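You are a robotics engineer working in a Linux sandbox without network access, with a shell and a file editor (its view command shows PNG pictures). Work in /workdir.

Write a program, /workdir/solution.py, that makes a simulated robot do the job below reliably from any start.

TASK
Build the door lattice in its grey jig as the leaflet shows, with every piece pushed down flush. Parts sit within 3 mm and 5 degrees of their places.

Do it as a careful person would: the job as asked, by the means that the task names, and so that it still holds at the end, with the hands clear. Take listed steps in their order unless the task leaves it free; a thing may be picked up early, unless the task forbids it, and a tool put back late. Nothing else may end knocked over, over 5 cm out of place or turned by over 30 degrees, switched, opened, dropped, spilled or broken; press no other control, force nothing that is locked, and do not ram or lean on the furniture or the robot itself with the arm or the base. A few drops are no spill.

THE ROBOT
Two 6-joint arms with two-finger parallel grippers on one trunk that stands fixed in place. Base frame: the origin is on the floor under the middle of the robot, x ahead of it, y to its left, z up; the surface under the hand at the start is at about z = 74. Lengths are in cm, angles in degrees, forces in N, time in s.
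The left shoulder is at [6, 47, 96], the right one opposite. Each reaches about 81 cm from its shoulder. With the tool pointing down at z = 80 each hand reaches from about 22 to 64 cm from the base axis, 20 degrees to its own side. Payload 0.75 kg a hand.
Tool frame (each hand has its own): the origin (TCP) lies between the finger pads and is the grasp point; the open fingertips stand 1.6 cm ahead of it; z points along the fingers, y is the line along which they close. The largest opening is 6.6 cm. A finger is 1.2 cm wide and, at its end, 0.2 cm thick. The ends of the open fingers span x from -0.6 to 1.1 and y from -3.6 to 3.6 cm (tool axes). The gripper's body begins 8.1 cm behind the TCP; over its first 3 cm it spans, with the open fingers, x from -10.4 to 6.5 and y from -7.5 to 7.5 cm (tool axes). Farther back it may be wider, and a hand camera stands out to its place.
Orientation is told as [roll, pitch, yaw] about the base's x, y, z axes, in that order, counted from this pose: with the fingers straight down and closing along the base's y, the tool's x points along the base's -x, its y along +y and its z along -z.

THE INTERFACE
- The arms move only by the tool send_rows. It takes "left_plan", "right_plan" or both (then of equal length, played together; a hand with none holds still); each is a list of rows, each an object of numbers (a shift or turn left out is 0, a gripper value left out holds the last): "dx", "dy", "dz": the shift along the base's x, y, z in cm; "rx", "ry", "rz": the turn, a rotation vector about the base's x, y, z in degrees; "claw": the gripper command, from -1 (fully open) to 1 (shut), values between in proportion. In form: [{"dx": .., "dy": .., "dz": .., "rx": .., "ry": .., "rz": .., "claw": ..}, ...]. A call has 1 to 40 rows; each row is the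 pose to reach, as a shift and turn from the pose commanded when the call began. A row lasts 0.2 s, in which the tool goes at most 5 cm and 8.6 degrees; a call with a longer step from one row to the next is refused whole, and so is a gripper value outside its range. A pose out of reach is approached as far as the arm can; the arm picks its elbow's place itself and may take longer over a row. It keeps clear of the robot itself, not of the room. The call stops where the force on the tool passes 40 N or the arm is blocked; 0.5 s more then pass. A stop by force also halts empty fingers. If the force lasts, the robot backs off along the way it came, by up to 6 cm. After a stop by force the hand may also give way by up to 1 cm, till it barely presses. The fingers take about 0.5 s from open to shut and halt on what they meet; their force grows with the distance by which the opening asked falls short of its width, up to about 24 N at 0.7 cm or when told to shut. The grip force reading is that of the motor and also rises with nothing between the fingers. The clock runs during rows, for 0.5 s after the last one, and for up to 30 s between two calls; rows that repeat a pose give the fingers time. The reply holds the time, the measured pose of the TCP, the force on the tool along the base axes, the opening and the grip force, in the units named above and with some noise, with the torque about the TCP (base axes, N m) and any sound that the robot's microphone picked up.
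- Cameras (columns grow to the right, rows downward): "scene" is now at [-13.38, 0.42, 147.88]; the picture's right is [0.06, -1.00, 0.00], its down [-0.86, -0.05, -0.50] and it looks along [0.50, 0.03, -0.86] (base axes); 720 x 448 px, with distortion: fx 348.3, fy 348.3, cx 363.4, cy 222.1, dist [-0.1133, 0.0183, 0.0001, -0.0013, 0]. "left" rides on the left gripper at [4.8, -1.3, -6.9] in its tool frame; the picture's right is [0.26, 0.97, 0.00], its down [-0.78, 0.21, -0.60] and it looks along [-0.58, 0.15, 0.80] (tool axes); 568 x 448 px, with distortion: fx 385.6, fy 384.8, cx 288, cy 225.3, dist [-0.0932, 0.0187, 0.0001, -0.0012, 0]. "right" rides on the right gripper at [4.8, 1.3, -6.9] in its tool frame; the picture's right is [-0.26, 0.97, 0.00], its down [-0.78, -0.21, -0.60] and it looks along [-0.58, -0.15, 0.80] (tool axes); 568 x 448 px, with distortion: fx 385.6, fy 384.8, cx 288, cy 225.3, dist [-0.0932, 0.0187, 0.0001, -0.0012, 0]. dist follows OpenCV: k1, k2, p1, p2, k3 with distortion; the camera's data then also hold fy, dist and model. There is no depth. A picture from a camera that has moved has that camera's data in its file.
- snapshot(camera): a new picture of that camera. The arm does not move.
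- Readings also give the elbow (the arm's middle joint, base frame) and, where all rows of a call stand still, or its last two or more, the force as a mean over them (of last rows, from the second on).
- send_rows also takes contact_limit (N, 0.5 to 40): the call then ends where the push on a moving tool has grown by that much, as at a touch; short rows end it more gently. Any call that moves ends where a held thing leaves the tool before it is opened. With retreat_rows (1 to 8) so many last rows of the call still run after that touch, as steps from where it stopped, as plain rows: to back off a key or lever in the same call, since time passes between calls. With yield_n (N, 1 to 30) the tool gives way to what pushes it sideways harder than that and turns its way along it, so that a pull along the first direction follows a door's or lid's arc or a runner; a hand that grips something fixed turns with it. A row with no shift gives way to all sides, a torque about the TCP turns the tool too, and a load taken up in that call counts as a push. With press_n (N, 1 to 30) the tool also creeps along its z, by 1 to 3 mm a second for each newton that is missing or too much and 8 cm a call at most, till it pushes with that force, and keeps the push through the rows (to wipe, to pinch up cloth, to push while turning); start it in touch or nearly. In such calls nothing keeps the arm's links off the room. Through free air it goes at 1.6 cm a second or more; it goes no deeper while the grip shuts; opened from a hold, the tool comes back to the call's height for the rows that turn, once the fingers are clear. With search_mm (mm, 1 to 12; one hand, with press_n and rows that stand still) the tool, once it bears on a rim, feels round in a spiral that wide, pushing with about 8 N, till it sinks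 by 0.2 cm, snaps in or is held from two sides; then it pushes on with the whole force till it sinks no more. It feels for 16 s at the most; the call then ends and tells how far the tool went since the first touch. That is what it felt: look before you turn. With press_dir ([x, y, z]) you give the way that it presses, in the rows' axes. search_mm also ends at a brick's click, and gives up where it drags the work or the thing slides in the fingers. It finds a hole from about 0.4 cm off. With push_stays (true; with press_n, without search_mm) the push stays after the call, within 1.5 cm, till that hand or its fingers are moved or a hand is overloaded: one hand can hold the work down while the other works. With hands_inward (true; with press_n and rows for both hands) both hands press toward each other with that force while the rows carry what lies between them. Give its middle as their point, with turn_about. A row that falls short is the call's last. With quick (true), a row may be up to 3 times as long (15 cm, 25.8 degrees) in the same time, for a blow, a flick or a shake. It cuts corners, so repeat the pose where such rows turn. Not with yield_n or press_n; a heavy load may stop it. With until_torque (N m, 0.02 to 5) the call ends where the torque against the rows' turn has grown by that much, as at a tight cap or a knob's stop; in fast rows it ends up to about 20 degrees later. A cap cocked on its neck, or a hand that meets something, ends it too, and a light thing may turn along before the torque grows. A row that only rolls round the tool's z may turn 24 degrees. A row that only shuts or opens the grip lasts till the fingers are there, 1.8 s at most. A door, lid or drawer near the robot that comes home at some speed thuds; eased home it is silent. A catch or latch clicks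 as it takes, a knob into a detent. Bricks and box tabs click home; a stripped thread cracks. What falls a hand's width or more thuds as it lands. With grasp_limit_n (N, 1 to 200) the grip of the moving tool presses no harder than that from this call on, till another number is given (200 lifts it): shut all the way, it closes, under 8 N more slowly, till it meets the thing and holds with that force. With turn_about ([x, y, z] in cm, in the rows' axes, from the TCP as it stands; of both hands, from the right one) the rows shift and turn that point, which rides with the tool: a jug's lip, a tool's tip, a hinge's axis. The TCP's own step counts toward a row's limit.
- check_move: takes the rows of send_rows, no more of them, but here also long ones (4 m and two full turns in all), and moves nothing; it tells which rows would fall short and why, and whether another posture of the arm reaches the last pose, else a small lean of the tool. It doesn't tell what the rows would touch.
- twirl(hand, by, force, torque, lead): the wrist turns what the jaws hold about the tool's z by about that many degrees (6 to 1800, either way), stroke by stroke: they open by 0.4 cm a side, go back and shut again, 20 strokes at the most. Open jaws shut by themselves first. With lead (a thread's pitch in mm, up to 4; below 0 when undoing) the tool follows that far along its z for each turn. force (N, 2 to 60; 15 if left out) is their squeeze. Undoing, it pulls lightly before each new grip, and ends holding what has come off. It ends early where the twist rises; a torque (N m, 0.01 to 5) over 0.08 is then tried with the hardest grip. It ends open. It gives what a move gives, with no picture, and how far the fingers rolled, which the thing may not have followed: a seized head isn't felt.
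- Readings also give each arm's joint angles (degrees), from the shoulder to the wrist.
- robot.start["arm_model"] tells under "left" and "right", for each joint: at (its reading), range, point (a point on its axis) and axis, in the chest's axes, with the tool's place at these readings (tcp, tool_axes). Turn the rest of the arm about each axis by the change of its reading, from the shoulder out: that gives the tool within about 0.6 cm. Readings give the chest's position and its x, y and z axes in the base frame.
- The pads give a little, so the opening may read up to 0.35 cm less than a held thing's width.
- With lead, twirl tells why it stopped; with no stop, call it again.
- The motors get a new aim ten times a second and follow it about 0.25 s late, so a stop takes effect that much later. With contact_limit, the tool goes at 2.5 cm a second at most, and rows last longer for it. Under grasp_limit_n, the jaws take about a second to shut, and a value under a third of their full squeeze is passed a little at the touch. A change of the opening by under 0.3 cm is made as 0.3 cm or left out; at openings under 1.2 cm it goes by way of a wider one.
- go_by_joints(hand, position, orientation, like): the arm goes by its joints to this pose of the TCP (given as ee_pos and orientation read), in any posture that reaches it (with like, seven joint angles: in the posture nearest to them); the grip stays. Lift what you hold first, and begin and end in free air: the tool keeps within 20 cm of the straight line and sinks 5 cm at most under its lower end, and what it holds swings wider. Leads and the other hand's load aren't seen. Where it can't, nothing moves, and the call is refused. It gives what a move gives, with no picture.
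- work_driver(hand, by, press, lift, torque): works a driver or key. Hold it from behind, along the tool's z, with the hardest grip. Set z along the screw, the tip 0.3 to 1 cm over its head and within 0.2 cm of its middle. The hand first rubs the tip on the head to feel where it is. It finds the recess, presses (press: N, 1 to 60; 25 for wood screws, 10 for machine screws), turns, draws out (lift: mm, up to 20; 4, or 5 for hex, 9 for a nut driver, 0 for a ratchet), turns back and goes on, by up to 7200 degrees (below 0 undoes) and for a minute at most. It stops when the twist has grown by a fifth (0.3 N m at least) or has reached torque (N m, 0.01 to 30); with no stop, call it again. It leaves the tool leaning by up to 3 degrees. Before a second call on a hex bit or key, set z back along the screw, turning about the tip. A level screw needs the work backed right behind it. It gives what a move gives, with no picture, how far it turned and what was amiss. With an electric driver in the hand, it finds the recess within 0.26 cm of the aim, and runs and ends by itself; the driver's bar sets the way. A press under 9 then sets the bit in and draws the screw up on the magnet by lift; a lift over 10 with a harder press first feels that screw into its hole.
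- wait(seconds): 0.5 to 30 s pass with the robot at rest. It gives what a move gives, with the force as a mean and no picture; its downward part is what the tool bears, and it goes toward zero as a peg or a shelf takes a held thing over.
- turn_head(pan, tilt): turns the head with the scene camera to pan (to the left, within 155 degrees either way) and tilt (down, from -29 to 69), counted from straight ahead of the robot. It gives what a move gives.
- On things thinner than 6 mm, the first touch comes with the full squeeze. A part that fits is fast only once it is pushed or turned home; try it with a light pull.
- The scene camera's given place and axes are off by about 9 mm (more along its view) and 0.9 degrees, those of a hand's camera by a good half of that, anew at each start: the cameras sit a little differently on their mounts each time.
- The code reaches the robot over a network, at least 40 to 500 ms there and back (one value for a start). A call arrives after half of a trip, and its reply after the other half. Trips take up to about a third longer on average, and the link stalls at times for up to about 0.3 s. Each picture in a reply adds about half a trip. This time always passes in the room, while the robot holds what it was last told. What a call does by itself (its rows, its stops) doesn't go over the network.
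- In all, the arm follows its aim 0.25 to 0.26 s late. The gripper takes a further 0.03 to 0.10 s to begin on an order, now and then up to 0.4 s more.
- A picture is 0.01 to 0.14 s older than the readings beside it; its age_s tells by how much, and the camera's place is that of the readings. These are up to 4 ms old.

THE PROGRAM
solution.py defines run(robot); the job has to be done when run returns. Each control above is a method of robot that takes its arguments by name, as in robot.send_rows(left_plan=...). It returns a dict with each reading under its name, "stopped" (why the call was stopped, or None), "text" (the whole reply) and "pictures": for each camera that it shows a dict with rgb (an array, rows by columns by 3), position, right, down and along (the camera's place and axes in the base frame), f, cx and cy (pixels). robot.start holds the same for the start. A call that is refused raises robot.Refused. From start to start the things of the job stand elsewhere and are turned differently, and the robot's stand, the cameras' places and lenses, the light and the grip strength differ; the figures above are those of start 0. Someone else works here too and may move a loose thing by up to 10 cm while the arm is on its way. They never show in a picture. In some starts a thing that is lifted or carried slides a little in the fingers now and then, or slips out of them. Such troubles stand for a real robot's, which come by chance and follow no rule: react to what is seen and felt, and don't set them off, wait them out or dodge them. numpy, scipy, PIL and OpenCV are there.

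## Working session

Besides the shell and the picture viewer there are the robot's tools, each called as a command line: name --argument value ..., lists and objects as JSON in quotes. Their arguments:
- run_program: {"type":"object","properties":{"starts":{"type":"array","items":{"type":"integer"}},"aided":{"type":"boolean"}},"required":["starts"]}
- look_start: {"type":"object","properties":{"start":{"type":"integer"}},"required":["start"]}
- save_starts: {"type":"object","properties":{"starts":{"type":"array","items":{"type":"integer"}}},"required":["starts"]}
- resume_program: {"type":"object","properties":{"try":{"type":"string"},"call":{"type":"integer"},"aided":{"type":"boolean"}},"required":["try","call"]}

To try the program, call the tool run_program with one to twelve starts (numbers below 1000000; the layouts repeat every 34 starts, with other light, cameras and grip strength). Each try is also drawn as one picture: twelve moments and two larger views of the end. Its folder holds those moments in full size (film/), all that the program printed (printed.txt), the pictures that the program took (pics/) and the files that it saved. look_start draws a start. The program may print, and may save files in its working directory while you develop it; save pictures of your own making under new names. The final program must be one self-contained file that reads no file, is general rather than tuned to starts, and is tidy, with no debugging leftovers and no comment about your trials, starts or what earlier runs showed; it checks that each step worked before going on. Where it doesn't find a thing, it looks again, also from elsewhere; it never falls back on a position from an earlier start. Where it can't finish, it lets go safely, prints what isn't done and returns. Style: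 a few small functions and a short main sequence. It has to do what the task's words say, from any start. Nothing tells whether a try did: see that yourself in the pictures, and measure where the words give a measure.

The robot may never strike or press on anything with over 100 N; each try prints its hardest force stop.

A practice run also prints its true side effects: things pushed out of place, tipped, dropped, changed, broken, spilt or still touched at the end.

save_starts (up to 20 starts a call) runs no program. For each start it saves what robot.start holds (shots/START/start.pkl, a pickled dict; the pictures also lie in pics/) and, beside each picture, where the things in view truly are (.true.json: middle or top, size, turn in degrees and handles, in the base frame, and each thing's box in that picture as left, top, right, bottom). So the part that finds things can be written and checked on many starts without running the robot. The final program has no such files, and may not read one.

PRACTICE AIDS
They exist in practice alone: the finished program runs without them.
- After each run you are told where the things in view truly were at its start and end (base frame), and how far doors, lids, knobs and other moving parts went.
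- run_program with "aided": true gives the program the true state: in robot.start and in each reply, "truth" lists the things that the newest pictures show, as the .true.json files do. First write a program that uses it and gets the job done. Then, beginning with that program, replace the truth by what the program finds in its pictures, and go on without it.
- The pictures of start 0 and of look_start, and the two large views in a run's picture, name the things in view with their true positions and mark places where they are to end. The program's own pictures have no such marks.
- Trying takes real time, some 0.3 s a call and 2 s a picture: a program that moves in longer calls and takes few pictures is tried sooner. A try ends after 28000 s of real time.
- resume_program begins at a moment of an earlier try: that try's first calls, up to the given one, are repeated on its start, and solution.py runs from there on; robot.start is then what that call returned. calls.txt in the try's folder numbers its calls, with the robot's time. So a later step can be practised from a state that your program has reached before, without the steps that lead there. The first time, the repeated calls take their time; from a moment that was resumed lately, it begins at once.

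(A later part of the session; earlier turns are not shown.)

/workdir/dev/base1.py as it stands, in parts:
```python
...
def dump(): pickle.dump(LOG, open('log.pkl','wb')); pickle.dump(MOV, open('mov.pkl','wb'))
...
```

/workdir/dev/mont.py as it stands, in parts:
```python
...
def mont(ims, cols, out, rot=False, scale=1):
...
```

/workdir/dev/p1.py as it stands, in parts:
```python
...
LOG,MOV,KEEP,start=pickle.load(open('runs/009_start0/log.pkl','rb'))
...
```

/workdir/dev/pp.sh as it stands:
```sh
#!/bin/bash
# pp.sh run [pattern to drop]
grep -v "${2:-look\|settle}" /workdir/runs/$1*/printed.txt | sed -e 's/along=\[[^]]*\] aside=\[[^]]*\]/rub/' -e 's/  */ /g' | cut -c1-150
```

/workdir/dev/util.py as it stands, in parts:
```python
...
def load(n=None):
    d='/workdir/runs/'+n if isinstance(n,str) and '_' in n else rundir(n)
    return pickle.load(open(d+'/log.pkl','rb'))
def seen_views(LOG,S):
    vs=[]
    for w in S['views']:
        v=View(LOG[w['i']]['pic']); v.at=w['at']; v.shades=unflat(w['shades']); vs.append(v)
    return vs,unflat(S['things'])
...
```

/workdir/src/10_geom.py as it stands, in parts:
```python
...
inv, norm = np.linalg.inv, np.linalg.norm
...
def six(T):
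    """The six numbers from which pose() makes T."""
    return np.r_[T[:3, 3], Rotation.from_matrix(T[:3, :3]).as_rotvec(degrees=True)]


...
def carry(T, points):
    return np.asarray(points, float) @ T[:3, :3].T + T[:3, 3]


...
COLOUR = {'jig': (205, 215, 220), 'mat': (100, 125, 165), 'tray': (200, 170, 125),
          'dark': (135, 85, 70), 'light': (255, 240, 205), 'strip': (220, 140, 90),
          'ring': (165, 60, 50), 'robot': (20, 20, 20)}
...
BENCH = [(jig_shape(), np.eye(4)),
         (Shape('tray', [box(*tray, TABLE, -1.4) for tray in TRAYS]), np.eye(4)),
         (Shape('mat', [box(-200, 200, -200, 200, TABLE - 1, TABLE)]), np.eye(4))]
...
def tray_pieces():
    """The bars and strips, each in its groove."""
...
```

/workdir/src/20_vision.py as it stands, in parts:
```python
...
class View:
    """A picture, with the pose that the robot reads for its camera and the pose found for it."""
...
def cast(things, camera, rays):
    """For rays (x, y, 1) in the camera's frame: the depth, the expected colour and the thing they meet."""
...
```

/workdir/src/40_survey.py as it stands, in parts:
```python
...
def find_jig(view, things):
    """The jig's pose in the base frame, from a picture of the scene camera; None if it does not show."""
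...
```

```bash
cd /workdir && bash dev/pp.sh 031 | sed -n 1,330p
```

```text
 push left -3.3 0 [ -2.62 -9.77 -29.92]
 press 5 [-0.09 0.08 0.54]
 press 12 [-0.07 0.09 0.35]
 press 19 [-0.06 0.09 0.18]
 press 24 [-0.08 0.11 0.17]
 press 24 [-0.06 0.09 0.12]
 push left 3.3 0 [ -6.54 -24.42 -29.52]
 press 5 [-0.14 0.07 0.23]
 press 12 [-0.09 0.05 0.05]
 press 19 [-0.09 0.06 0.03]
 push left 7 0 [ -9.16 -34.19 -29.05]
 press 5 [-0.23 0.15 0.07]
 press 12 [-0.02 0.01 0.01]
 press 19 [-0.04 0.01 0.02]
 push left -10.2 0 [0. 0. 0.]
 press 5 [-0.31 0.28 0.02]
 press 12 [-0.3 0.27 -0.01]
 press 19 [-0.3 0.27 -0. ]
 push left -3.3 0 [ -9.81 -23.69 -44.27]
 press 5 [0.11 0.05 0.36]
 press 12 [0.11 0.04 0.34]
 press 19 [0.12 0.04 0.33]
 press 24 [0.12 0.04 0.33]
 press 24 [0.12 0.04 0.32]
 push left 3.3 0 [-15.69 -37.89 -43.12]
 press 5 [0.09 0.04 0.63]
 press 12 [0.11 0.03 0.61]
 press 19 [-0.03 0.14 0.03]
 push left -10.2 0 [ -3.93 -9.48 -44.88]
 press 5 [-0.05 0.12 0.01]
 press 12 [-0.07 0.16 0.01]
 press 19 [-0.04 0.12 -0. ]
 push right -3.3 0 [0. 0. 0.]
 press 5 [-0.09 -0.05 0.34]
 press 12 [-0.08 -0.05 0.04]
 press 19 [-0.08 -0.05 0.04]
 push right 3.3 0 [ 3.93 -14.65 29.83]
 press 5 [-0.16 -0.15 0.1 ]
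 press 12 [-0.05 -0.13 0.04]
 press 19 [-0.01 -0.12 0.03]
 push right 7 0 [ 6.54 -24.42 29.52]
 press 5 [-0.19 -0.03 0.1 ]
 press 12 [-0.14 0. 0.07]
 press 19 [-0.17 -0.01 0.09]
 press 24 [-0.14 0. 0.05]
 push right -10.2 0 [0. 0. 0.]
 press 5 [-0.15 -0.07 0.03]
 press 12 [-0.13 -0.06 0.02]
 press 19 [-0.12 -0.05 0.02]
pre bar 5 0.94 [-0.01 0.03 0.21 2.57 -0.81 0.04]
pre bar 6 0.91 [ 0.01 0. 0.13 -1.32 -0.64 0.08]
pre bar 7 0.91 [ 0.02 -0.03 0.46 -1.21 1.73 0.14]
pre bar 8 0.93 [ 0.03 -0.01 0.03 -2.31 -0.16 0.05]
POINT bars 543
strip 1 right (2.7, 0.0, 180, 44, 0.5) True
 at grasp [-0.08 0.06 0.1 -0.01 0.09 -0.43]
 gripped 0.39 [ 0.12 -0.11 -0.03 -0.09 0.3 -0.1 ]
POINT strip 1 held 555
 go up=1.15 -> [-0.26 0.14 1.49 0.32 4.78 0.05] 1.27
 go along=0.1 ahead=1.5 -> [0.15 0.03 1.26 0.16 4.67 0.01] 1.05
 go tilt=0 up=1.2 -> [ 0.23 0.02 0.93 -0.09 -0.37 -0.1 ] 0.94
 go along=0 ahead=0 -> [ 0.18 0.01 0.91 -0.03 -0.67 -0.02] 0.94
 go up=0.94 ahead=0 left=0 down=0 -> [ 0.12 0.01 0.88 -0.17 -0.37 -0.11] 0.9
POINT strip 1 loose 566
strip 1 loose strip 1 0.93 [-0.01 -0.02 1.32 -2.49 -3.7 -0.02]
 push left -1.8 0 [-15.69 -37.89 -43.12]
 press 5 [ 0.06 -0. 1.14]
 press 12 [0.03 0.04 0.9 ]
 press 19 [-0.04 0.05 0.42]
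 press 24 [-0.02 0.03 0.36]
 press 24 [-0.02 0.02 0.33]
 push left 1.8 0 [-10.47 -39.07 -28.76]
 press 5 [-0.14 0.13 0.82]
 press 12 [-0.09 0.38 -0.1 ]
 press 19 [-0.04 0.34 -0.16]
strip 1 far strip 1 0.78 [-0.03 -0.06 0.13 -3.99 0.91 0.46]
POINT done9 599
strip 2 right (2.2, -0.4, -90, 30, 3.89) True
 at grasp [ 0.05 0.03 -0.08 0.13 -0.43 -0.24]
 gripped 3.79 [-0.05 0.12 -0.06 -0.05 -0.14 -0.42]
POINT strip 2 held 611
 go up=1.15 -> [-0.33 -0.13 1.59 -0.39 4.89 0. ] 1.4
 go along=0.1 ahead=1.5 -> [ 0. 0.07 1.43 0.05 4.73 -0.18] 1.25
 go tilt=0 up=1.2 -> [ 0.01 0.07 1.25 -0.09 0.04 -0.21] 1.25
 go along=0 ahead=0 -> [-0.02 0.06 1.24 -0.01 -0.05 -0.04] 1.25
 go up=1.1 down=3.0 -> [-0.01 0.03 1.21 0.19 -0.05 -0.02] 1.21
 go up=1.06 down=3.0 -> [-0.02 0.01 1.18 0.09 -0.05 -0.02] 1.18
 go rub ahead=[ 0.72 -0.72 0. 0. 0. ] left=[ 0. 0. 0.72 -0.72 0. ] -> [ 0. 0.03 1.18 0.1 0.12 -0.03] 1.17
 go up=1.02 down=3.0 -> [-0.01 0.02 1.18 0.09 0.04 0.02] 1.17
 go rub ahead=[ 1.08 -1.08 0. 0. 0. ] left=[ 0. 0. 1.08 -1.08 0. ] -> [-0.01 0.03 1.17 0.4 0.11 0. ] 1.17
 go up=1.02 down=3.0 -> [-0. 0.03 1.17 0.19 0.03 0.03] 1.17
 go rub ahead=[ 1.44 -1.44 0. 0. 0. ] left=[ 0. 0. 1.44 -1.44 0. ] -> [-0.01 0.04 1.18 0.2 0.12 -0.02] 1.17
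 go up=1.02 down=3.0 -> [-0.02 0.02 1.18 -0.01 0.04 0.01] 1.17
 go rub ahead=[ 1.8 -1.8 0. 0. 0. ] left=[ 0. 0. 1.8 -1.8 0. ] -> [-0. 0.04 1.17 0.3 0.12 -0.01] 1.16
 go up=1.01 down=3.0 -> [-0.01 0.04 1.17 0. 0.13 -0.05] 1.16
 go rub ahead=[ 1.8 -1.8 0. 0. 0. ] left=[ 0. 0. 1.8 -1.8 0. ] -> [-0. 0.04 1.17 0.4 0.2 0.05] 1.16
 go up=1.01 down=3.0 -> [-0. 0.03 1.17 0.29 0.12 0.09] 1.16
 go rub ahead=[ 1.8 -1.8 0. 0. 0. ] left=[ 0. 0. 1.8 -1.8 0. ] -> [-0.01 0.04 1.17 0.2 0.12 -0.02] 1.16
 go up=1.16 ahead=0 left=0 down=0 -> [0. 0.04 1.17 0.1 0.13 0.06] 1.16
POINT strip 2 loose 638
strip 2 loose strip 2 0.91 [ 0.01 0.3 1.16 -6.43 -0.45 -0.3 ]
 push right -1.8 0 [ 7.85 -29.31 29.31]
 press 5 [ 0.04 -0.03 1.02]
 press 12 [ 0.06 -0.03 0.98]
 press 19 [-0.11 -0.19 0.84]
 press 24 [-0.08 -0.17 0.69]
 press 24 [-0.08 -0.17 0.66]
 push right 1.8 0 [ 9.16 -34.19 29.05]
 press 5 [-0.13 -0.1 0.85]
 press 12 [-0.08 -0.09 0.76]
 press 19 [-0.09 -0.1 0.64]
 press 24 [-0.08 -0.14 0.52]
 press 24 [-0.18 -0.27 0.1 ]
strip 2 far strip 2 0.78 [-0.04 0.07 0.39 -3.22 5.49 -1.33]
POINT done10 671
strip 3 right (1.3, 0.0, 180, 0, 0.5) False
 at grasp [-0.01 -0.01 0.03 0.17 0.05 0.05]
 gripped 0.42 [-0.01 -0.03 0. -0.07 0.05 0.05]
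POINT strip 3 stop 683
 go up=-0.15 -> [ 0.11 -0.06 -0.04 -0.06 -0.2 -0.12] -0.04
strip 3 left (1.3, 0.0, 180, 10, 0.5) True
 at grasp [-0.12 -0.11 0.11 -0.34 0.34 -0.12]
 gripped 0.42 [-0.06 -0.02 -0.04 0.02 -0.06 -0.18]
POINT strip 3 held 703
 go up=1.15 -> [-0.29 -0.02 1.44 -0.2 4.59 -0.15] 1.34
 go along=0.1 ahead=1.5 -> [ 0.1 -0. 1.35 -0.02 4.68 -0.06] 1.24
 go tilt=0 up=1.2 -> [ 0.08 -0.03 1.22 -0.06 0.06 0.05] 1.22
 go along=0 ahead=0 -> [ 0.05 -0.03 1.21 -0.07 -0.35 0.13] 1.21
 go up=1.06 down=3.0 -> [-0.01 -0.01 1.03 0.03 0.06 0.03] 1.02
 go up=0.87 down=3.0 -> [ 0. -0.02 1.02 0.03 -0.05 0.13] 1.02
 go up=0.87 down=3.0 -> [-0. -0.01 1.02 -0.07 -0.15 0.04] 1.02
 go rub ahead=[ 0.72 -0.72 0. 0. 0. ] left=[ 0. 0. 0.72 -0.72 0. ] -> [-0.01 0.01 0.99 -0.07 -0.15 0.04] 0.99
 go up=0.84 down=3.0 -> [-0.01 0.01 0.99 -0.07 -0.15 0.04] 0.99
 go rub ahead=[ 1.08 -1.08 0. 0. 0. ] left=[ 0. 0. 1.08 -1.08 0. ] -> [-0.02 0. 0.93 -0.07 -0.04 -0.05] 0.93
 go up=0.93 ahead=0 left=0 down=0 -> [ 0.02 0.02 0.94 0.03 -0.15 0.03] 0.94
POINT strip 3 loose 720
strip 3 loose strip 3 0.92 [ 0.05 -0.01 1.07 -2.03 2.55 -0.14]
 push left -1.8 0 [ -5.89 -14.22 -44.74]
 press 5 [-0.05 0.01 0.97]
 press 12 [-0.02 -0. 0.45]
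 press 19 [-0.02 -0. 0.34]
 press 24 [-0.05 0.02 0.33]
 press 24 [-0.08 0.09 -0.03]
 push left 1.8 0 [ -1.31 -9.94 -14.96]
 press 5 [-0.2 0.13 0.23]
 press 12 [-0.12 0.1 -0.01]
 press 19 [-0.13 0.1 0. ]
strip 3 far strip 3 0.82 [ 0.05 -0.03 0.04 -1.19 0.18 -0.48]
POINT done11 756
strip 4 right (1.3, 0.0, 180, 0, 0.5) True
 at grasp [-0.02 -0.06 0.02 0.06 0.06 0.07]
 gripped 0.42 [ 0.04 -0.04 -0.03 0.14 0.07 0.07]
POINT strip 4 held 768
 go up=1.15 -> [-0.19 0. 1.47 0.1 4.51 -0.35] 1.38
 go along=0.1 ahead=1.5 -> [ 0.06 0.05 1.53 -0.09 4.63 -0.28] 1.43
 go tilt=0 up=1.2 -> [ 0.1 -0.01 1.23 0.14 -0.01 0.06] 1.23
 go along=0 ahead=0 -> [ 0.06 0.01 1.17 0.12 -0.42 0.01] 1.18
 go up=1.03 down=3.0 -> [ 0.05 0. 1.06 -0.07 -0.2 0.08] 1.07
 go up=0.92 down=3.0 -> [ 0.04 0.01 1.05 -0.07 -0.21 -0.02] 1.06
 go up=0.91 down=3.0 -> [ 0.04 0.01 1.06 0.13 -0.22 -0.02] 1.06
 go rub ahead=[ 0.72 -0.72 0. 0. 0. ] left=[ 0. 0. 0.72 -0.72 0. ] -> [ 0.03 -0. 1.03 0.05 0.09 -0.05] 1.03
 go up=0.88 down=3.0 -> [ 0.02 0.01 1.02 0.02 -0.31 -0.01] 1.03
 go rub ahead=[ 1.08 -1.08 0. 0. 0. ] left=[ 0. 0. 1.08 -1.08 0. ] -> [ 0.02 0.01 1.01 -0.06 -0.11 -0.03] 1.02
 go up=0.87 down=3.0 -> [ 0.02 0.01 0.98 0.04 -0.01 -0.04] 0.98
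 go rub ahead=[ 1.44 -1.44 0. 0. 0. ] left=[ 0. 0. 1.44 -1.44 0. ] -> [ 0.03 0. 0.99 0.14 -0.11 0.17] 0.99
 go up=0.84 down=3.0 -> [ 0.02 0.01 0.98 0.14 -0.01 0.16] 0.98
 go rub ahead=[ 1.8 -1.8 0. 0. 0. ] left=[ 0. 0. 1.8 -1.8 0. ] -> [ 0.02 0.01 0.98 0.04 -0.02 -0.14] 0.98
 go up=0.83 down=3.0 -> [ 0.02 0.01 0.97 0.04 -0.02 -0.14] 0.97
 go rub ahead=[ 1.8 -1.8 0. 0. 0. ] left=[ 0. 0. 1.8 -1.8 0. ] -> [ 0.02 -0. 0.97 0.04 -0.01 -0.04] 0.97
 go up=0.97 ahead=0 left=0 down=0 -> [ 0.02 0. 0.97 0.04 -0.01 0.06] 0.97
POINT strip 4 loose 791
strip 4 loose strip 4 0.86 [0. 0.01 1.07 1.04 0.88 0.25]
 push right -1.8 0 [ 0. -10. 0.]
 press 5 [-0.03 -0.07 1.07]
 press 12 [ 0.01 -0.07 0.75]
 press 19 [ 0.02 -0.04 0.34]
 press 24 [ 0.02 -0.04 0.33]
 press 24 [-0.02 -0.08 0.1 ]
 push right 1.8 0 [0. 0. 0.]
 press 5 [-0.23 -0.18 0.35]
 press 12 [-0.22 -0.23 0.02]
 press 19 [-0.17 -0.22 -0.02]
strip 4 far strip 4 0.75 [-0.04 0. 0.01 -0.14 0.15 0.28]
POINT done12 822
strip 5 right (1.3, 0.0, 180, 10, 0.5) False
 at grasp [-0.05 0.14 0.06 0.24 0.08 -0.33]
 gripped 0.42 [-0.01 -0.06 -0.03 -0.18 0.08 -0.18]
POINT strip 5 stop 834
 go up=-0.15 -> [-0.01 0.01 -0. 0.27 0.03 0.03] -0.0
strip 5 left (2.7, 0.0, 180, 30, 0.5) True
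 at grasp [ 0.04 0.06 -0.06 0.1 0. -0.1 ]
 gripped 0.41 [-0.03 0.04 -0.1 0.07 0.1 0.14]
POINT strip 5 held 854
 go up=1.15 -> [-0.33 0.02 1.55 -0.01 4.86 0.04] 1.33
 go along=0.1 ahead=1.5 -> [-0.04 0.02 1.51 0.09 4.97 -0.19] 1.28
 go tilt=0 up=1.2 -> [ 0.01 -0.02 1.42 -0.32 0.25 -0.13] 1.41
 go along=0 ahead=0 -> [-0.03 -0.03 1.39 -0.07 -0.17 -0.02] 1.4
 go up=1.25 down=3.0 -> [-0. -0.03 1.36 -0.07 0.03 0. ] 1.36
 go up=1.21 down=3.0 -> [-0.02 -0.05 1.34 -0.15 0.13 0.06] 1.34
 go rub ahead=[ 0.72 -0.72 0. 0. 0. ] left=[ 0. 0. 0.72 -0.72 0. ] -> [ 0.02 -0. 1.22 -0.08 -0.36 -0.12] 1.24
 go up=1.09 down=3.0 -> [ 0. 0. 1.22 -0.34 -0.25 -0.16] 1.23
 go rub ahead=[ 0.72 -0.72 0. 0. 0. ] left=[ 0. 0. 0.72 -0.72 0. ] -> [-0. -0. 1.1 0.01 -0.27 0.04] 1.12
 go up=0.97 down=3.0 -> [-0. 0.01 1.11 -0.07 0.03 0.01] 1.11
 go rub ahead=[ 0.72 -0.72 0. 0. 0. ] left=[ 0. 0. 0.72 -0.72 0. ] -> [-0.08 0.01 0.96 -0.24 0.03 0.11] 0.96
 go up=0.81 down=3.0 -> [-0.09 0.01 0.75 -0.06 0.43 0.04] 0.73
 go rub ahead=[ 0.72 -0.72 0. 0. 0. ] left=[ 0. 0. 0.72 -0.72 0. ] -> [-0.01 -0. 0.76 -0.16 0.04 -0.13] 0.76
 go up=0.76 ahead=0 left=0 down=0 -> [0. 0.01 0.8 0.01 0.02 0.17] 0.8
POINT strip 5 loose 875
strip 5 loose strip 5 0.94 [-0.07 0.06 1.38 0.13 5.83 0.66]
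 push left 1.8 0 [ -9.16 -34.19 -29.05]
 press 5 [-0.1 0.13 0.6 ]
 press 12 [-0.02 0.09 0.54]
 press 19 [-0.03 0.02 0.48]
 press 24 [-0.05 -0.01 0.47]
 press 24 [-0.04 0. 0.46]
strip 5 far strip 5 0.84 [-0.19 0. 0.97 -1.81 4.74 2.57]
POINT done13 900
strip 6 right (1.3, 0.0, 180, 25, 0.5) True
 at grasp [ 0.04 0.21 -0.05 0.38 -0.15 -0.27]
 gripped 0.41 [-0.03 -0.03 -0.02 -0.08 0.07 0.09]
POINT strip 6 held 912
 go up=1.15 -> [-0.36 0.02 1.73 0.2 5.02 -0.07] 1.62
 go along=0.1 ahead=1.5 -> [-0.16 0.02 1.74 0.06 5.63 -0.06] 1.61
 go tilt=0 up=1.2 -> [-0.01 0.05 1.6 0.31 0.29 -0.01] 1.6
 go along=0 ahead=0 -> [-0.05 0.05 1.59 0.21 0.29 0.04] 1.59
 go up=1.44 down=3.0 -> [-0.06 0.04 1.76 0.02 0.09 -0.13] 1.76
 go up=1.61 down=3.0 -> [-0. 0.01 1.6 0.02 -0.01 -0.04] 1.6
 go rub ahead=[ 0.72 -0.72 0. 0. 0. ] left=[ 0. 0. 0.72 -0.72 0. ] -> [ 0. 0.01 1.59 0.2 -0.13 -0.22] 1.59
 go up=1.44 down=3.0 -> [-0.04 0.06 1.46 0.03 0.28 -0.28] 1.45
 go rub ahead=[ 0.72 -0.72 0. 0. 0. ] left=[ 0. 0. 0.72 -0.72 0. ] -> [-0.01 0.04 1.46 0.21 0.18 -0.16] 1.45
 go up=1.3 down=3.0 -> [-0.01 0.05 1.46 0.12 0.18 -0.21] 1.46
 go rub ahead=[ 0.72 -0.72 0. 0. 0. ] left=[ 0. 0. 0.72 -0.72 0. ] -> [-0.01 0.03 1.42 0.12 0.08 -0.1 ] 1.42
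 go up=1.27 down=3.0 -> [-0. 0.04 1.42 0.12 0.08 -0.21] 1.42
 go rub ahead=[ 1.08 -1.08 0. 0. 0. ] left=[ 0. 0. 1.08 -1.08 0. ] -> [-0.05 0.06 1.4 0.21 0.07 -0.24] 1.4
 go up=1.25 down=3.0 -> [-0.04 0.06 1.37 -0.24 0.19 -0.24] 1.36
 go rub ahead=[ 1.44 -1.44 0. 0. 0. ] left=[ 0. 0. 1.44 -1.44 0. ] -> [-0.01 0.05 1.34 -0.06 0.1 0.08] 1.34
 go up=1.19 down=3.0 -> [-0.01 0.06 1.34 -0.06 0.09 -0.12] 1.34
 go rub ahead=[ 1.8 -1.8 0. 0. 0. ] left=[ 0. 0. 1.8 -1.8 0. ] -> [-0.04 0.06 1.32 0.22 0.28 -0.17] 1.32
 go up=1.32 ahead=0 left=0 down=0 -> [-0.03 0.04 1.31 -0.07 -0.01 -0.1 ] 1.31
POINT strip 6 loose 937
strip 6 loose strip 6 0.91 [ 0.14 -0. 1.53 0.71 -1.97 -0.33]
 push right -1.8 0 [ 6.54 -24.42 29.52]
 press 5 [-0.23 -0.19 0.7 ]
 press 12 [-0.03 -0.18 0.63]
 press 19 [-0.05 -0.16 0.63]
 press 24 [-0.14 -0.02 0.53]
 press 24 [-0.13 0. 0.5 ]
 push right 1.8 0 [ 9.16 -34.19 29.05]
 press 5 [ 0.06 -0.07 1.34]
 press 12 [ 0.18 -0.13 1.27]
 press 19 [ 0.06 -0.09 1.26]
 press 24 [ 0.06 -0.18 1.16]
 press 24 [ 0.12 -0.2 1.12]
strip 6 far strip 6 0.85 [ 0.37 0.08 1.1 0.99 -3.97 -1.03]
POINT done14 970
strip 7 right (1.3, 0.0, 180, 20, 0.5) True
 at grasp [-0.04 0.17 -0.07 0.24 -0. -0.31]
 gripped 0.42 [ 0. -0.05 -0.06 -0.17 0.21 -0.03]
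POINT strip 7 held 982
 go up=1.15 -> [-0.38 0.06 1.6 0.13 4.97 0.06] 1.49
 go along=0.1 ahead=1.5 -> [ 0.02 0.01 1.39 0.16 4.96 -0.01] 1.28
 go tilt=0 up=1.2 -> [0.1 0.03 1.27 0.06 0.13 0.03] 1.27
 go along=0 ahead=0 -> [ 0.03 -0. 1.26 -0.04 0.02 -0.01] 1.26
 go up=1.11 down=3.0 -> [-0.01 0.01 1.23 0.05 0.03 0.07] 1.23
 go up=1.08 down=3.0 -> [-0.02 0.01 1.21 0.14 0.02 0.03] 1.2
 go rub ahead=[ 0.72 -0.72 0. 0. 0. ] left=[ 0. 0. 0.72 -0.72 0. ] -> [-0.04 0.03 1.15 -0.14 0.03 0.04] 1.15
 go up=1.0 down=3.0 -> [-0.06 0.03 1.11 0.06 0.23 0.04] 1.11
 go rub ahead=[ 1.08 -1.08 0. 0. 0. ] left=[ 0. 0. 1.08 -1.08 0. ] -> [-0.06 -0.01 1.08 -0.04 0.12 -0.11] 1.08
 go up=0.93 down=3.0 -> [-0.06 -0. 1.08 -0.04 0.12 -0.11] 1.08
 go rub ahead=[ 1.44 -1.44 0. 0. 0. ] left=[ 0. 0. 1.44 -1.44 0. ] -> [-0.02 0.01 0.97 0.06 0.12 -0.06] 0.97
 go up=0.82 down=3.0 -> [-0.03 0. 0.97 0.05 0.03 0.05] 0.97
 go rub ahead=[ 1.44 -1.44 0. 0. 0. ] left=[ 0. 0. 1.44 -1.44 0. ] -> [-0.05 -0.01 0.93 -0.04 0.02 -0.01] 0.93
 go up=0.93 ahead=0 left=0 down=0 -> [-0. 0.01 0.93 -0.04 0.03 0.08] 0.93
POINT strip 7 loose 1003
strip 7 loose strip 7 0.94 [ 0. 0.03 1.11 2.5 3.39 -0.2 ]
 push left -1.8 0 [ -2.62 -9.77 -29.92]
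 press 5 [-0.04 0.08 1.12]
 press 12 [-0.05 0.19 0.54]
 press 19 [0.03 0.13 0.24]
 press 24 [0.01 0.15 0.23]
 press 24 [0. 0.16 0.16]
 push left 1.8 0 [ -2.62 -9.77 -29.92]
 press 5 [-0.01 0.1 0.5 ]
 press 12 [-0.04 0.07 0.3 ]
 press 19 [-0.1 0.08 0.13]
 press 24 [-0.09 0.06 -0.03]
strip 7 far strip 7 0.78 [ 0.01 -0.02 0.11 5.43 1.03 0.06]
POINT done15 1037
strip 8 right (1.3, 0.0, 180, 0, 0.5) True
 at grasp [ 0.07 0.01 -0.1 0.22 -0.28 0.03]
 gripped 0.42 [-0.03 0.05 -0.11 -0.03 -0.17 0.02]
POINT strip 8 held 1049
 go up=1.15 -> [-0.31 -0.02 1.62 -0.11 4.81 0.02] 1.51
 go along=0.1 ahead=1.5 -> [ 0.05 0.04 1.48 0.12 4.8 -0.09] 1.37
 go tilt=0 up=1.2 -> [-0.01 -0.08 1.38 0.03 0.1 -0.25] 1.38
 go along=0 ahead=0 -> [-0.01 -0.09 1.37 -0.2 -0.09 0.04] 1.37
 go up=1.22 down=3.0 -> [-0.04 -0.08 1.36 -0.19 0.11 0.13] 1.36
 go up=1.21 down=3.0 -> [-0.05 -0.04 1.29 0.02 0.1 -0.06] 1.29
 go rub ahead=[ 0.72 -0.72 0. 0. 0. ] left=[ 0. 0. 0.72 -0.72 0. ] -> [-0.04 -0.04 1.27 0.21 0.09 0.05] 1.27
 go up=1.12 down=3.0 -> [-0.04 -0.04 1.27 0.21 0.09 0.05] 1.27
 go rub ahead=[ 1.08 -1.08 0. 0. 0. ] left=[ 0. 0. 1.08 -1.08 0. ] -> [-0.04 -0.06 1.24 0.21 0.09 0.15] 1.24
 go up=1.09 down=3.0 -> [-0.04 -0.06 1.24 0.21 0.09 0.15] 1.24
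 go rub ahead=[ 1.44 -1.44 0. 0. 0. ] left=[ 0. 0. 1.44 -1.44 0. ] -> [-0.02 -0.07 1.22 0.22 0.19 0.15] 1.22
 go up=1.07 down=3.0 -> [-0.03 -0.06 1.22 0.02 0.2 0.13] 1.22
 go rub ahead=[ 1.8 -1.8 0. 0. 0. ] left=[ 0. 0. 1.8 -1.8 0. ] -> [-0.05 -0.05 1.21 0.13 0.19 -0.06] 1.21
 go up=1.06 down=3.0 -> [-0.05 -0.06 1.21 0.13 0.19 -0.06] 1.21
 go rub ahead=[ 1.8 -1.8 0. 0. 0. ] left=[ 0. 0. 1.8 -1.8 0. ] -> [-0.03 -0.08 1.18 0.22 0.09 0.05] 1.18
 go up=1.03 down=3.0 -> [-0.03 -0.08 1.19 0.22 0.09 0.05] 1.19
 go rub ahead=[ 1.8 -1.8 0. 0. 0. ] left=[ 0. 0. 1.8 -1.8 0. ] -> [-0.03 -0.08 1.18 0.21 0.09 0.15] 1.18
 go up=1.18 ahead=0 left=0 down=0 -> [-0.01 -0.03 1.18 -0.08 0.11 -0.08] 1.18
POINT strip 8 loose 1073
strip 8 loose strip 8 0.88 [-0.02 0.01 1.29 1.91 -0.58 0.02]
 push right -1.8 0 [0. 0. 0.]
 press 5 [-0.01 -0.06 1.16]
 press 12 [0.01 0.01 0.85]
 press 19 [0.02 0.03 0.72]
 press 24 [-0.01 0.03 0.52]
 press 24 [-0.02 0.04 0.51]
 push right 1.8 0 [0. 0. 0.]
 press 5 [-0.1 -0.05 0.94]
 press 12 [0.02 0.04 0.88]
 press 19 [ 0.02 -0.15 0.42]
 press 24 [ 0.05 -0.18 0.11]
 press 24 [ 0.06 -0.16 0.1 ]
strip 8 far strip 8 0.8 [-0.13 -0.04 0.23 -3.68 2.3 -0.11]
POINT done16 1106
```

```bash
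cd /workdir && cat dev/p1.py; cat > dev/j1.py <<'EOF'
exec(open('/workdir/dev/util.py').read())
th=BENCH+[(p.shape,p.at) for p in tray_pieces()]
out={}
for s in range(20):
    S=pickle.load(open(f'/workdir/shots/{s}/start.pkl','rb'))
    v=View(S['pictures']['scene']); J=find_jig(v,th)
    sh=[np.add(S['chest position'], S['arm_model'][side]['point'][1]).round() for side in ('left','right')]
    if J is None: print(s,'none'); continue
    out[s]=J
    print(s,six(J)[[0,1,5]],[carry(inv(J),x) for x in sh], 'far cells', [round(min(norm((carry(inv(J),x)-p)[:2]) for x in sh),1) for p in ([6.6,6.6,0],[6.6,-6.6,0],[6.6,0,0],[10.2,10.2,0],[10.2,-10.2,0])])
pickle.dump(out,open('/workdir/tmp/jigs.pkl','wb'))
EOF
python3 dev/j1.py; grep look runs/031_start0/printed.txt | head -70
```

```text
exec(open('/workdir/dev/util.py').read())
class R: pass
LOG,MOV,KEEP,start=pickle.load(open('runs/009_start0/log.pkl','rb'))
r=R(); r.start=start
for j in start['arm_model']['left']['range']: print(j)
arms=[Arm(r,s) for s in ('left','right')]
Z=-0.1
tg=[('bar',True,pose(x,0,Z,rz=90)) for x in (10.2,3.3,-3.3,-10.2)]+[('bar',False,pose(0,y,Z)) for y in (10.2,3.3,-3.3,-10.2)]
tg+=[('strip',True,pose(x,y,Z,rz=heading((x,y)))) for x in (6.6,-6.6) for y in (6.6,-6.6)]+[('strip',False,pose(x,y,Z,rz=90+heading((x,y)))) for x in (6.6,-6.6) for y in (6.6,-6.6)]
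tg+=[('ring',True,pose(x,y,Z,rz=45)) for x,y in ((6.6,0),(0,6.6),(0,-6.6),(-6.6,0))]
for jig in ((56.5,-3),(58,-5),(58,-1)):
  print('JIG',jig)
  for kind,up,T in tg:
    line=f'{kind} {up} {T[:2,3]}'
    for a in arms:
        a.jig=pose(*jig,76.1)
        if kind=='bar': spots=[(s,y) for s in (0,-6.7,6.7,-8.5,8.5) for y in (0,180)]+([(s,y) for s in (-6.6,0,6.6,-11.3,11.3) for y in (90,-90)] if up else [])
        elif kind=='strip': spots=[(s,y) for s in (-1.2,1.2,-3,3) for y in (0,180)]+([(s,y) for s in (-2.2,2.2) for y in (90,-90)] if up else [])
        else: spots=[(s,y) for s in (0,-1.5,1.5) for y in (0,90,180,270)]
        for typ in (0,1):
            best=None
            for s,y in spots:
                if (abs(y)==90 and kind!='ring')!=typ: continue
                for lean in range(0,46,5):
                    for tilt in (0,3,-3,6,-6,9,-9,12,-12,16,-16,20,-20,25,-25):
                        c=abs(tilt)*10+lean+abs(s)*2
                        if best and c>=best[0]: continue
                        G=(T@pose(s,0,0,rx=tilt)@hand_pose((0,0,0),y,lean)) if kind!='ring' else T@pose(rz=y)@hand_pose((s,0,0),0,lean)
                        if slack(a.joints(G))>2: best=(c,s,y,lean,tilt)
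            line+=f' | {a.side[0]}{"XA"[typ]} {best[1:] if best else "-"}'
    print(line)
0 [57.37 -4.47  0.07] [array([-51.31,  51.54,  19.9 ]), array([-51.43, -42.46,  19.9 ])] far cells [np.float64(73.3), np.float64(68.2), np.float64(71.9), np.float64(74.1), np.float64(69.6)]
1 [57.71 -2.63  0.65] [array([-51.14,  50.21,  19.9 ]), array([-52.21, -43.78,  19.9 ])] far cells [np.float64(72.4), np.float64(69.6), np.float64(73.3), np.float64(73.2), np.float64(70.9)]
2 [56.7  -4.77 -0.79] [array([-51.41,  51.07,  19.9 ]), array([-50.12, -42.92,  19.9 ])] far cells [np.float64(73.1), np.float64(67.4), np.float64(71.1), np.float64(73.9), np.float64(68.6)]
3 [56.99 -0.59  0.56] [array([-50.52,  48.09,  19.9 ]), array([-51.44, -45.91,  19.9 ])] far cells [np.float64(70.6), np.float64(70.1), np.float64(74.0), np.float64(71.6), np.float64(71.2)]
4 [58.01 -3.9  -1.12] [array([-53.  ,  49.87,  19.9 ]), array([-51.15, -44.11,  19.9 ])] far cells [np.float64(73.6), np.float64(68.9), np.float64(72.7), np.float64(74.6), np.float64(70.1)]
5 [55.29 -1.53  0.54] [array([-48.82,  49.  ,  19.9 ]), array([-49.72, -45.  ,  19.9 ])] far cells [np.float64(69.8), np.float64(68.2), np.float64(72.1), np.float64(70.6), np.float64(69.3)]
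6 [58.41 -4.18 -0.23] [array([-52.62,  50.97,  19.9 ]), array([-52.24, -43.03,  19.9 ])] far cells [np.float64(74.0), np.float64(69.2), np.float64(72.9), np.float64(74.9), np.float64(70.5)]
7 [55.32 -2.35  0.46] [array([-48.92,  49.74,  19.9 ]), array([-49.68, -44.25,  19.9 ])] far cells [np.float64(70.3), np.float64(67.7), np.float64(71.6), np.float64(71.1), np.float64(68.9)]
8 [57.29 -3.71  0.49] [array([-50.86,  51.15,  19.9 ]), array([-51.66, -42.85,  19.9 ])] far cells [np.float64(72.7), np.float64(68.6), np.float64(72.3), np.float64(73.5), np.float64(69.9)]
9 [56.73 -2.2  -0.31] [array([-51.  ,  48.92,  19.9 ]), array([-50.49, -45.07,  19.9 ])] far cells [np.float64(71.5), np.float64(68.8), np.float64(72.7), np.float64(72.4), np.float64(70.0)]
10 [57.31 -3.02 -0.  ] [array([-51.31,  50.02,  19.9 ]), array([-51.31, -43.98,  19.9 ])] far cells [np.float64(72.4), np.float64(68.9), np.float64(72.7), np.float64(73.3), np.float64(70.2)]
11 [58.76 -3.05 -0.09] [array([-52.83,  49.97,  19.9 ]), array([-52.69, -44.03,  19.9 ])] far cells [np.float64(73.6), np.float64(70.1), np.float64(73.8), np.float64(74.5), np.float64(71.4)]
12 [55.73 -3.55 -0.09] [array([-49.81,  50.48,  19.9 ]), array([-49.66, -43.52,  19.9 ])] far cells [np.float64(71.5), np.float64(67.3), np.float64(71.1), np.float64(72.3), np.float64(68.5)]
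13 [56.7  -3.26  0.69] [array([-50.1 ,  50.86,  19.9 ]), array([-51.23, -43.13,  19.9 ])] far cells [np.float64(71.9), np.float64(68.4), np.float64(72.1), np.float64(72.7), np.float64(69.7)]
14 [55.9  -2.48  0.14] [array([-49.78,  49.6 ,  19.9 ]), array([-50.01, -44.4 ,  19.9 ])] far cells [np.float64(70.9), np.float64(68.1), np.float64(71.9), np.float64(71.8), np.float64(69.2)]
15 [55.82 -1.78  0.33] [array([-49.54,  49.06,  19.9 ]), array([-50.08, -44.94,  19.9 ])] far cells [np.float64(70.4), np.float64(68.4), np.float64(72.3), np.float64(71.3), np.float64(69.6)]
16 [57.18 -3.82 -1.07] [array([-52.12,  49.86,  19.9 ]), array([-50.36, -44.13,  19.9 ])] far cells [np.float64(72.9), np.float64(68.2), np.float64(72.1), np.float64(73.9), np.float64(69.4)]
17 [57.43 -2.38  0.11] [array([-51.34,  49.48,  19.9 ]), array([-51.52, -44.52,  19.9 ])] far cells [np.float64(72.1), np.float64(69.4), np.float64(73.2), np.float64(73.0), np.float64(70.6)]
18 [56.24 -2.32  0.71] [array([-49.63,  49.94,  19.9 ]), array([-50.79, -44.05,  19.9 ])] far cells [np.float64(71.0), np.float64(68.5), np.float64(72.3), np.float64(71.8), np.float64(69.8)]
19 [57.8  -2.25 -0.1 ] [array([-51.88,  49.16,  19.9 ]), array([-51.73, -44.84,  19.9 ])] far cells [np.float64(72.3), np.float64(69.7), np.float64(73.6), np.float64(73.3), np.float64(71.0)]
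    look left 0.47 [0.01 0.15 0.03 0.04 0.02 0.  ]
    look right 0.52 [-0.01  0.08  0.    0.07 -0.    0.05]
    look right 0.84 [-0.08 -0.03 -0.1   0.5   0.05 -0.13]
    look right 0.55 [ 0.04 -0.01 -0.12  0.08  0.09 -0.03]
    look right 0.61 [-0.    0.    0.02 -0.08 -0.07  0.12]
    look left 0.77 [ 0.03  0.11  0.07  0.07 -0.07  0.06]
    look right 0.81 [-0.03  0.07 -0.03  0.03  0.06  0.01]
    look left 0.65 [-0.05  0.02  0.04 -0.01  0.08  0.18]
    look right 0.66 [-0.07  0.06 -0.05 -0.04  0.06  0.05]
    look right 0.6 [-0.01 -0.07  0.06 -0.18 -0.21  0.01]
    look right 0.71 [ 0.06  0.16 -0.01  0.39 -0.07  0.23]
    look right 0.61 [ 0.06  0.22 -0.02  0.31 -0.14  0.22]
    look left 0.67 [-0.04  0.04  0.07 -0.02 -0.02  0.19]
    look right 0.64 [-0.05  0.02 -0.05 -0.04  0.07 -0.01]
    look left 0.66 [-0.03  0.06  0.07 -0.06  0.06  0.16]
    look right 0.69 [-0.08  0.03 -0.03 -0.1   0.13  0.07]
    look right 0.65 [ 0.02 -0.    0.08  0.07  0.05  0.01]
    look right 0.68 [-0.01  0.   -0.01  0.01  0.02  0.01]
    look right 0.78 [-0.01  0.05  0.04 -0.13 -0.04 -0.05]
    look left 0.8 [ 0.02 -0.01  0.02 -0.06  0.02 -0.01]
    look left 0.47 [ 0.02 -0.03  0.02  0.04 -0.05 -0.03]
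    look left 0.71 [-0.03  0.03 -0.01 -0.08  0.07  0.18]
    look left 0.67 [-0.04  0.09  0.05  0.04  0.13  0.14]
    look right 0.69 [-0.09  0.   -0.06 -0.07  0.1   0.03]
    look left 0.7 [-0.04  0.13  0.02  0.04 -0.02  0.09]
    look right 0.76 [-0.08  0.03 -0.06 -0.08  0.15  0.07]
    look right 0.81 [ 0.03 -0.01  0.08  0.06  0.06  0.04]
    look right 0.64 [ 0.01  0.   -0.01 -0.08 -0.08 -0.08]
    look right 0.63 [ 0.03  0.05 -0.11 -0.05  0.07  0.06]
    look left 0.72 [ 0.    0.12  0.04  0.04 -0.02  0.11]
    look right 0.76 [-0.09  0.05 -0.06  0.01  0.09  0.09]
    look left 0.7 [-0.01  0.13  0.03  0.05 -0.08  0.11]
    look right 0.75 [-0.08  0.06 -0.05 -0.04  0.16  0.09]
    look right 0.66 [-0.01 -0.02  0.03 -0.02  0.1   0.01]
    look right 0.76 [ 0.   -0.   -0.04 -0.06 -0.07 -0.01]
    look right 0.86 [ 0.02  0.11  0.08  0.07 -0.1  -0.  ]
    look left 0.86 [-0.01  0.04  0.02  0.11  0.21 -0.14]
    look left 0.6 [-0.02  0.09 -0.06  0.25 -0.03 -0.26]
    look left 0.58 [-0.07  0.2   0.01  0.29  0.22 -0.13]
    look left 0.7 [-0.04  0.12  0.    0.03  0.05  0.1 ]
    look right 0.75 [-0.11  0.06 -0.04 -0.06  0.21  0.09]
    look left 0.73 [-0.03  0.1   0.02  0.    0.02  0.13]
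    look right 0.74 [-0.09  0.09 -0.07  0.01  0.18  0.12]
    look right 0.85 [ 0.01 -0.    0.01  0.06  0.03  0.04]
    look right 0.57 [ 0.03  0.12 -0.08  0.18  0.11  0.37]
    look right 0.61 [ 0.02  0.16 -0.06  0.16 -0.04  0.24]
    look left 0.68 [ 0.01  0.1   0.04  0.01 -0.13  0.19]
    look right 0.76 [-0.1   0.07 -0.08 -0.06  0.07  0.08]
    look left 0.65 [-0.04  0.05  0.1  -0.09 -0.08  0.22]
    look right 0.74 [-0.08  0.05 -0.05 -0.01  0.12  0.05]
    look right 0.79 [ 0.   -0.03  0.04  0.05  0.    0.03]
    look right 0.63 [-0.01 -0.03 -0.02 -0.15 -0.04  0.11]
    look right 0.65 [ 0.14  0.01 -0.05 -0.09 -0.27 -0.06]
    look left 0.7 [-0.01  0.09  0.05  0.03 -0.04  0.14]
    look right 0.77 [-0.08  0.08 -0.07  0.02  0.16  0.09]
    look left 0.67 [-0.02  0.12  0.03  0.01 -0.04  0.09]
    look right 0.77 [-0.07  0.07 -0.07 -0.02  0.08  0.09]
    look right 0.73 [ 0.05  0.01 -0.    0.    0.14 -0.03]
    look right 0.41 [-0.03 -0.03  0.01  0.12 -0.01 -0.07]
    look right 0.65 [-0.03  0.1  -0.09  0.1   0.21 -0.  ]
    look left 0.75 [-0.    0.13  0.02  0.05 -0.06  0.12]
    look right 0.74 [-0.11  0.09 -0.08 -0.04  0.18  0.09]
    look left 0.7 [-0.01  0.14  0.02  0.02 -0.03  0.16]
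    look right 0.76 [-0.08  0.07 -0.07 -0.05  0.19  0.09]
```

```bash
cd /workdir && cat > dev/c1.py <<'EOF'
# colours of the materials in recorded hand views, and a top-down map of the mat
exec(open('/workdir/dev/util.py').read())
LOG,MOV,KEEP,start,SEEN,POINTS=load(31)
def rays_of(view,step):
    h,w=view.rgb.shape[:2]; u,v=np.meshgrid(np.arange(0,w,step),np.arange(0,h,step))
    K=np.array([[view.focus[0],0,view.centre[0]],[0,view.focus[1],view.centre[1]],[0,0,1]])
    p=cv2.undistortPoints(np.stack([u,v],-1).reshape(-1,1,2).astype(float),K,view.dist)[:,0]
    return np.c_[p,np.ones(len(p))],u.shape
ims=[]
for k in (0,5,len(SEEN)-1):
    vs,th=seen_views(LOG,SEEN[k])
    for v in vs:
        t=time.time(); rays,sh=rays_of(v,2); d,c,o=cast(th+v.shades,v.at,rays); print(SEEN[k]['name'],round(time.time()-t,2))
        seen=v.image[::2,::2].reshape(-1,3)
        for name,col in COLOUR.items():
            col=np.array(col,float)
            for lab,l in (('top',1.0),('side',0.5)):
                m=(norm(c-col*l,axis=1)<6); m=cv2.erode(m.reshape(sh).astype(np.uint8),np.ones((2,2))).ravel()>0
                if m.sum()>20 and name!='robot':
                    q=np.log(seen[m]+8); f=np.c_[q.mean(1),q[:,0]-q[:,1],q[:,1]-q[:,2]]
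                    print('   ',name,lab,m.sum(),np.median(seen[m],0),np.median(f,0),np.percentile(f,84,0)-np.percentile(f,16,0))
        ims+= [v.rgb[::-1,::-1,::-1].copy(), cv2.resize(c.reshape(*sh,3).clip(0,255).astype(np.uint8),None,fx=2,fy=2,interpolation=0)[::-1,::-1,::-1].copy()]
mont(ims[:4]+ims[-4:],4,'/workdir/tmp/s.png')
EOF
python3 dev/c1.py | tail -48
```

```text
    light side 1148 [108.93  98.32  78.36] [4.63 0.1  0.2 ] [0.35 0.04 0.04]
    strip top 646 [200.13 140.08  95.19] [4.99 0.35 0.35] [0.19 0.06 0.05]
    strip side 268 [102.29  71.15  49.12] [4.37 0.36 0.35] [0.36 0.1  0.1 ]
strip 1 far 0.1
    jig top 4300 [209.15 220.26 221.71] [ 5.42 -0.05 -0.01] [0.25 0.01 0.01]
    jig side 1067 [100.77 111.11 113.91] [ 4.76 -0.09 -0.02] [0.41 0.03 0.03]
    mat top 20725 [130.67 153.21 178.68] [ 5.08 -0.02 -0.01] [0.65 0.18 0.19]
    tray top 8589 [237.19 207.68 162.04] [5.34 0.13 0.24] [0.23 0.01 0.03]
    dark top 1104 [146.75 109.85  90.34] [4.8  0.27 0.18] [0.12 0.05 0.04]
    dark side 673 [65.44 49.21 39.03] [4.07 0.26 0.19] [0.3  0.09 0.09]
    light top 290 [253.19 253.03 237.1 ] [5.54 0.   0.03] [0.12 0.01 0.08]
    light side 1231 [156.92 141.25 112.47] [4.97 0.1  0.21] [0.33 0.04 0.05]
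    strip side 208 [121.59  77.72  47.56] [4.44 0.41 0.44] [0.23 0.05 0.05]
strip 1 far 0.09
    jig top 3720 [158.38 168.67 172.13] [ 5.16 -0.06 -0.02] [0.26 0.01 0.01]
    jig side 954 [63.51 71.1  74.45] [ 4.35 -0.1  -0.04] [0.22 0.05 0.03]
    mat top 19809 [105.87 126.91 149.96] [ 4.9  -0.16 -0.16] [0.7  0.18 0.19]
    tray top 7732 [153.13 134.3  104.3 ] [4.92 0.12 0.24] [0.26 0.02 0.02]
    tray side 46 [59.82 52.07 40.08] [4.05 0.12 0.24] [0.25 0.06 0.1 ]
    dark top 910 [113.96  86.96  73.08] [4.59 0.25 0.15] [0.17 0.06 0.05]
    dark side 554 [43.01 32.65 27.04] [3.73 0.25 0.17] [0.35 0.11 0.09]
    light top 224 [230.17 218.74 190.3 ] [5.4  0.06 0.13] [0.28 0.07 0.08]
    light side 1146 [105.06  94.4   75.57] [4.59 0.1  0.2 ] [0.4  0.04 0.04]
    strip top 566 [183.91 126.99  86.  ] [4.9  0.36 0.35] [0.22 0.06 0.05]
    strip side 251 [96.7  66.62 45.54] [4.32 0.36 0.35] [0.33 0.09 0.1 ]
strip 8 far 0.12
    jig top 3688 [215.27 227.35 228.99] [ 5.45 -0.05 -0.01] [0.27 0.01 0.01]
    jig side 1008 [102.98 113.19 116.88] [ 4.78 -0.08 -0.02] [0.41 0.02 0.03]
    mat top 20684 [131.47 153.54 178.84] [ 5.08 -0.02 -0.01] [0.65 0.18 0.19]
    tray top 9121 [236.5  207.06 161.36] [5.33 0.13 0.24] [0.23 0.01 0.03]
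    dark top 1069 [146.13 109.56  90.18] [4.8  0.27 0.18] [0.12 0.05 0.04]
    dark side 493 [67.45 50.39 40.01] [4.09 0.26 0.19] [0.34 0.11 0.09]
    light top 286 [252.67 252.46 235.62] [5.54 0.   0.05] [0.18 0.02 0.1 ]
    light side 1108 [150.88 136.21 108.43] [4.93 0.1  0.21] [0.5  0.06 0.06]
    strip top 190 [217.54 151.85 111.57] [5.09 0.33 0.31] [0.19 0.12 0.11]
    strip side 190 [145.21  93.71  59.67] [4.62 0.4  0.41] [0.4  0.06 0.09]
strip 8 far 0.1
    jig top 3016 [171.69 182.87 186.76] [ 5.24 -0.06 -0.02] [0.26 0.01 0.01]
    jig side 951 [66.06 73.87 77.3 ] [ 4.38 -0.1  -0.04] [0.2  0.04 0.02]
    mat top 19783 [110.19 132.09 155.68] [ 4.94 -0.16 -0.16] [0.7  0.18 0.19]
    tray top 9441 [179.55 159.05 124.2 ] [5.08 0.12 0.23] [0.28 0.01 0.02]
    tray side 49 [61.35 53.83 41.88] [4.09 0.13 0.24] [0.23 0.05 0.1 ]
    dark top 873 [119.32  91.48  77.01] [4.63 0.24 0.14] [0.17 0.06 0.05]
    dark side 378 [44.73 33.79 28.04] [3.76 0.24 0.16] [0.34 0.1  0.09]
    light top 225 [228.34 221.64 196.64] [5.41 0.03 0.12] [0.44 0.11 0.15]
    light side 980 [111.16 100.64  81.38] [4.65 0.09 0.2 ] [0.6  0.05 0.05]
    strip top 117 [212.06 150.61 106.58] [5.07 0.32 0.31] [0.15 0.05 0.07]
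    strip side 206 [91.02 56.29 34.62] [4.18 0.4  0.39] [0.64 0.08 0.1 ]
```

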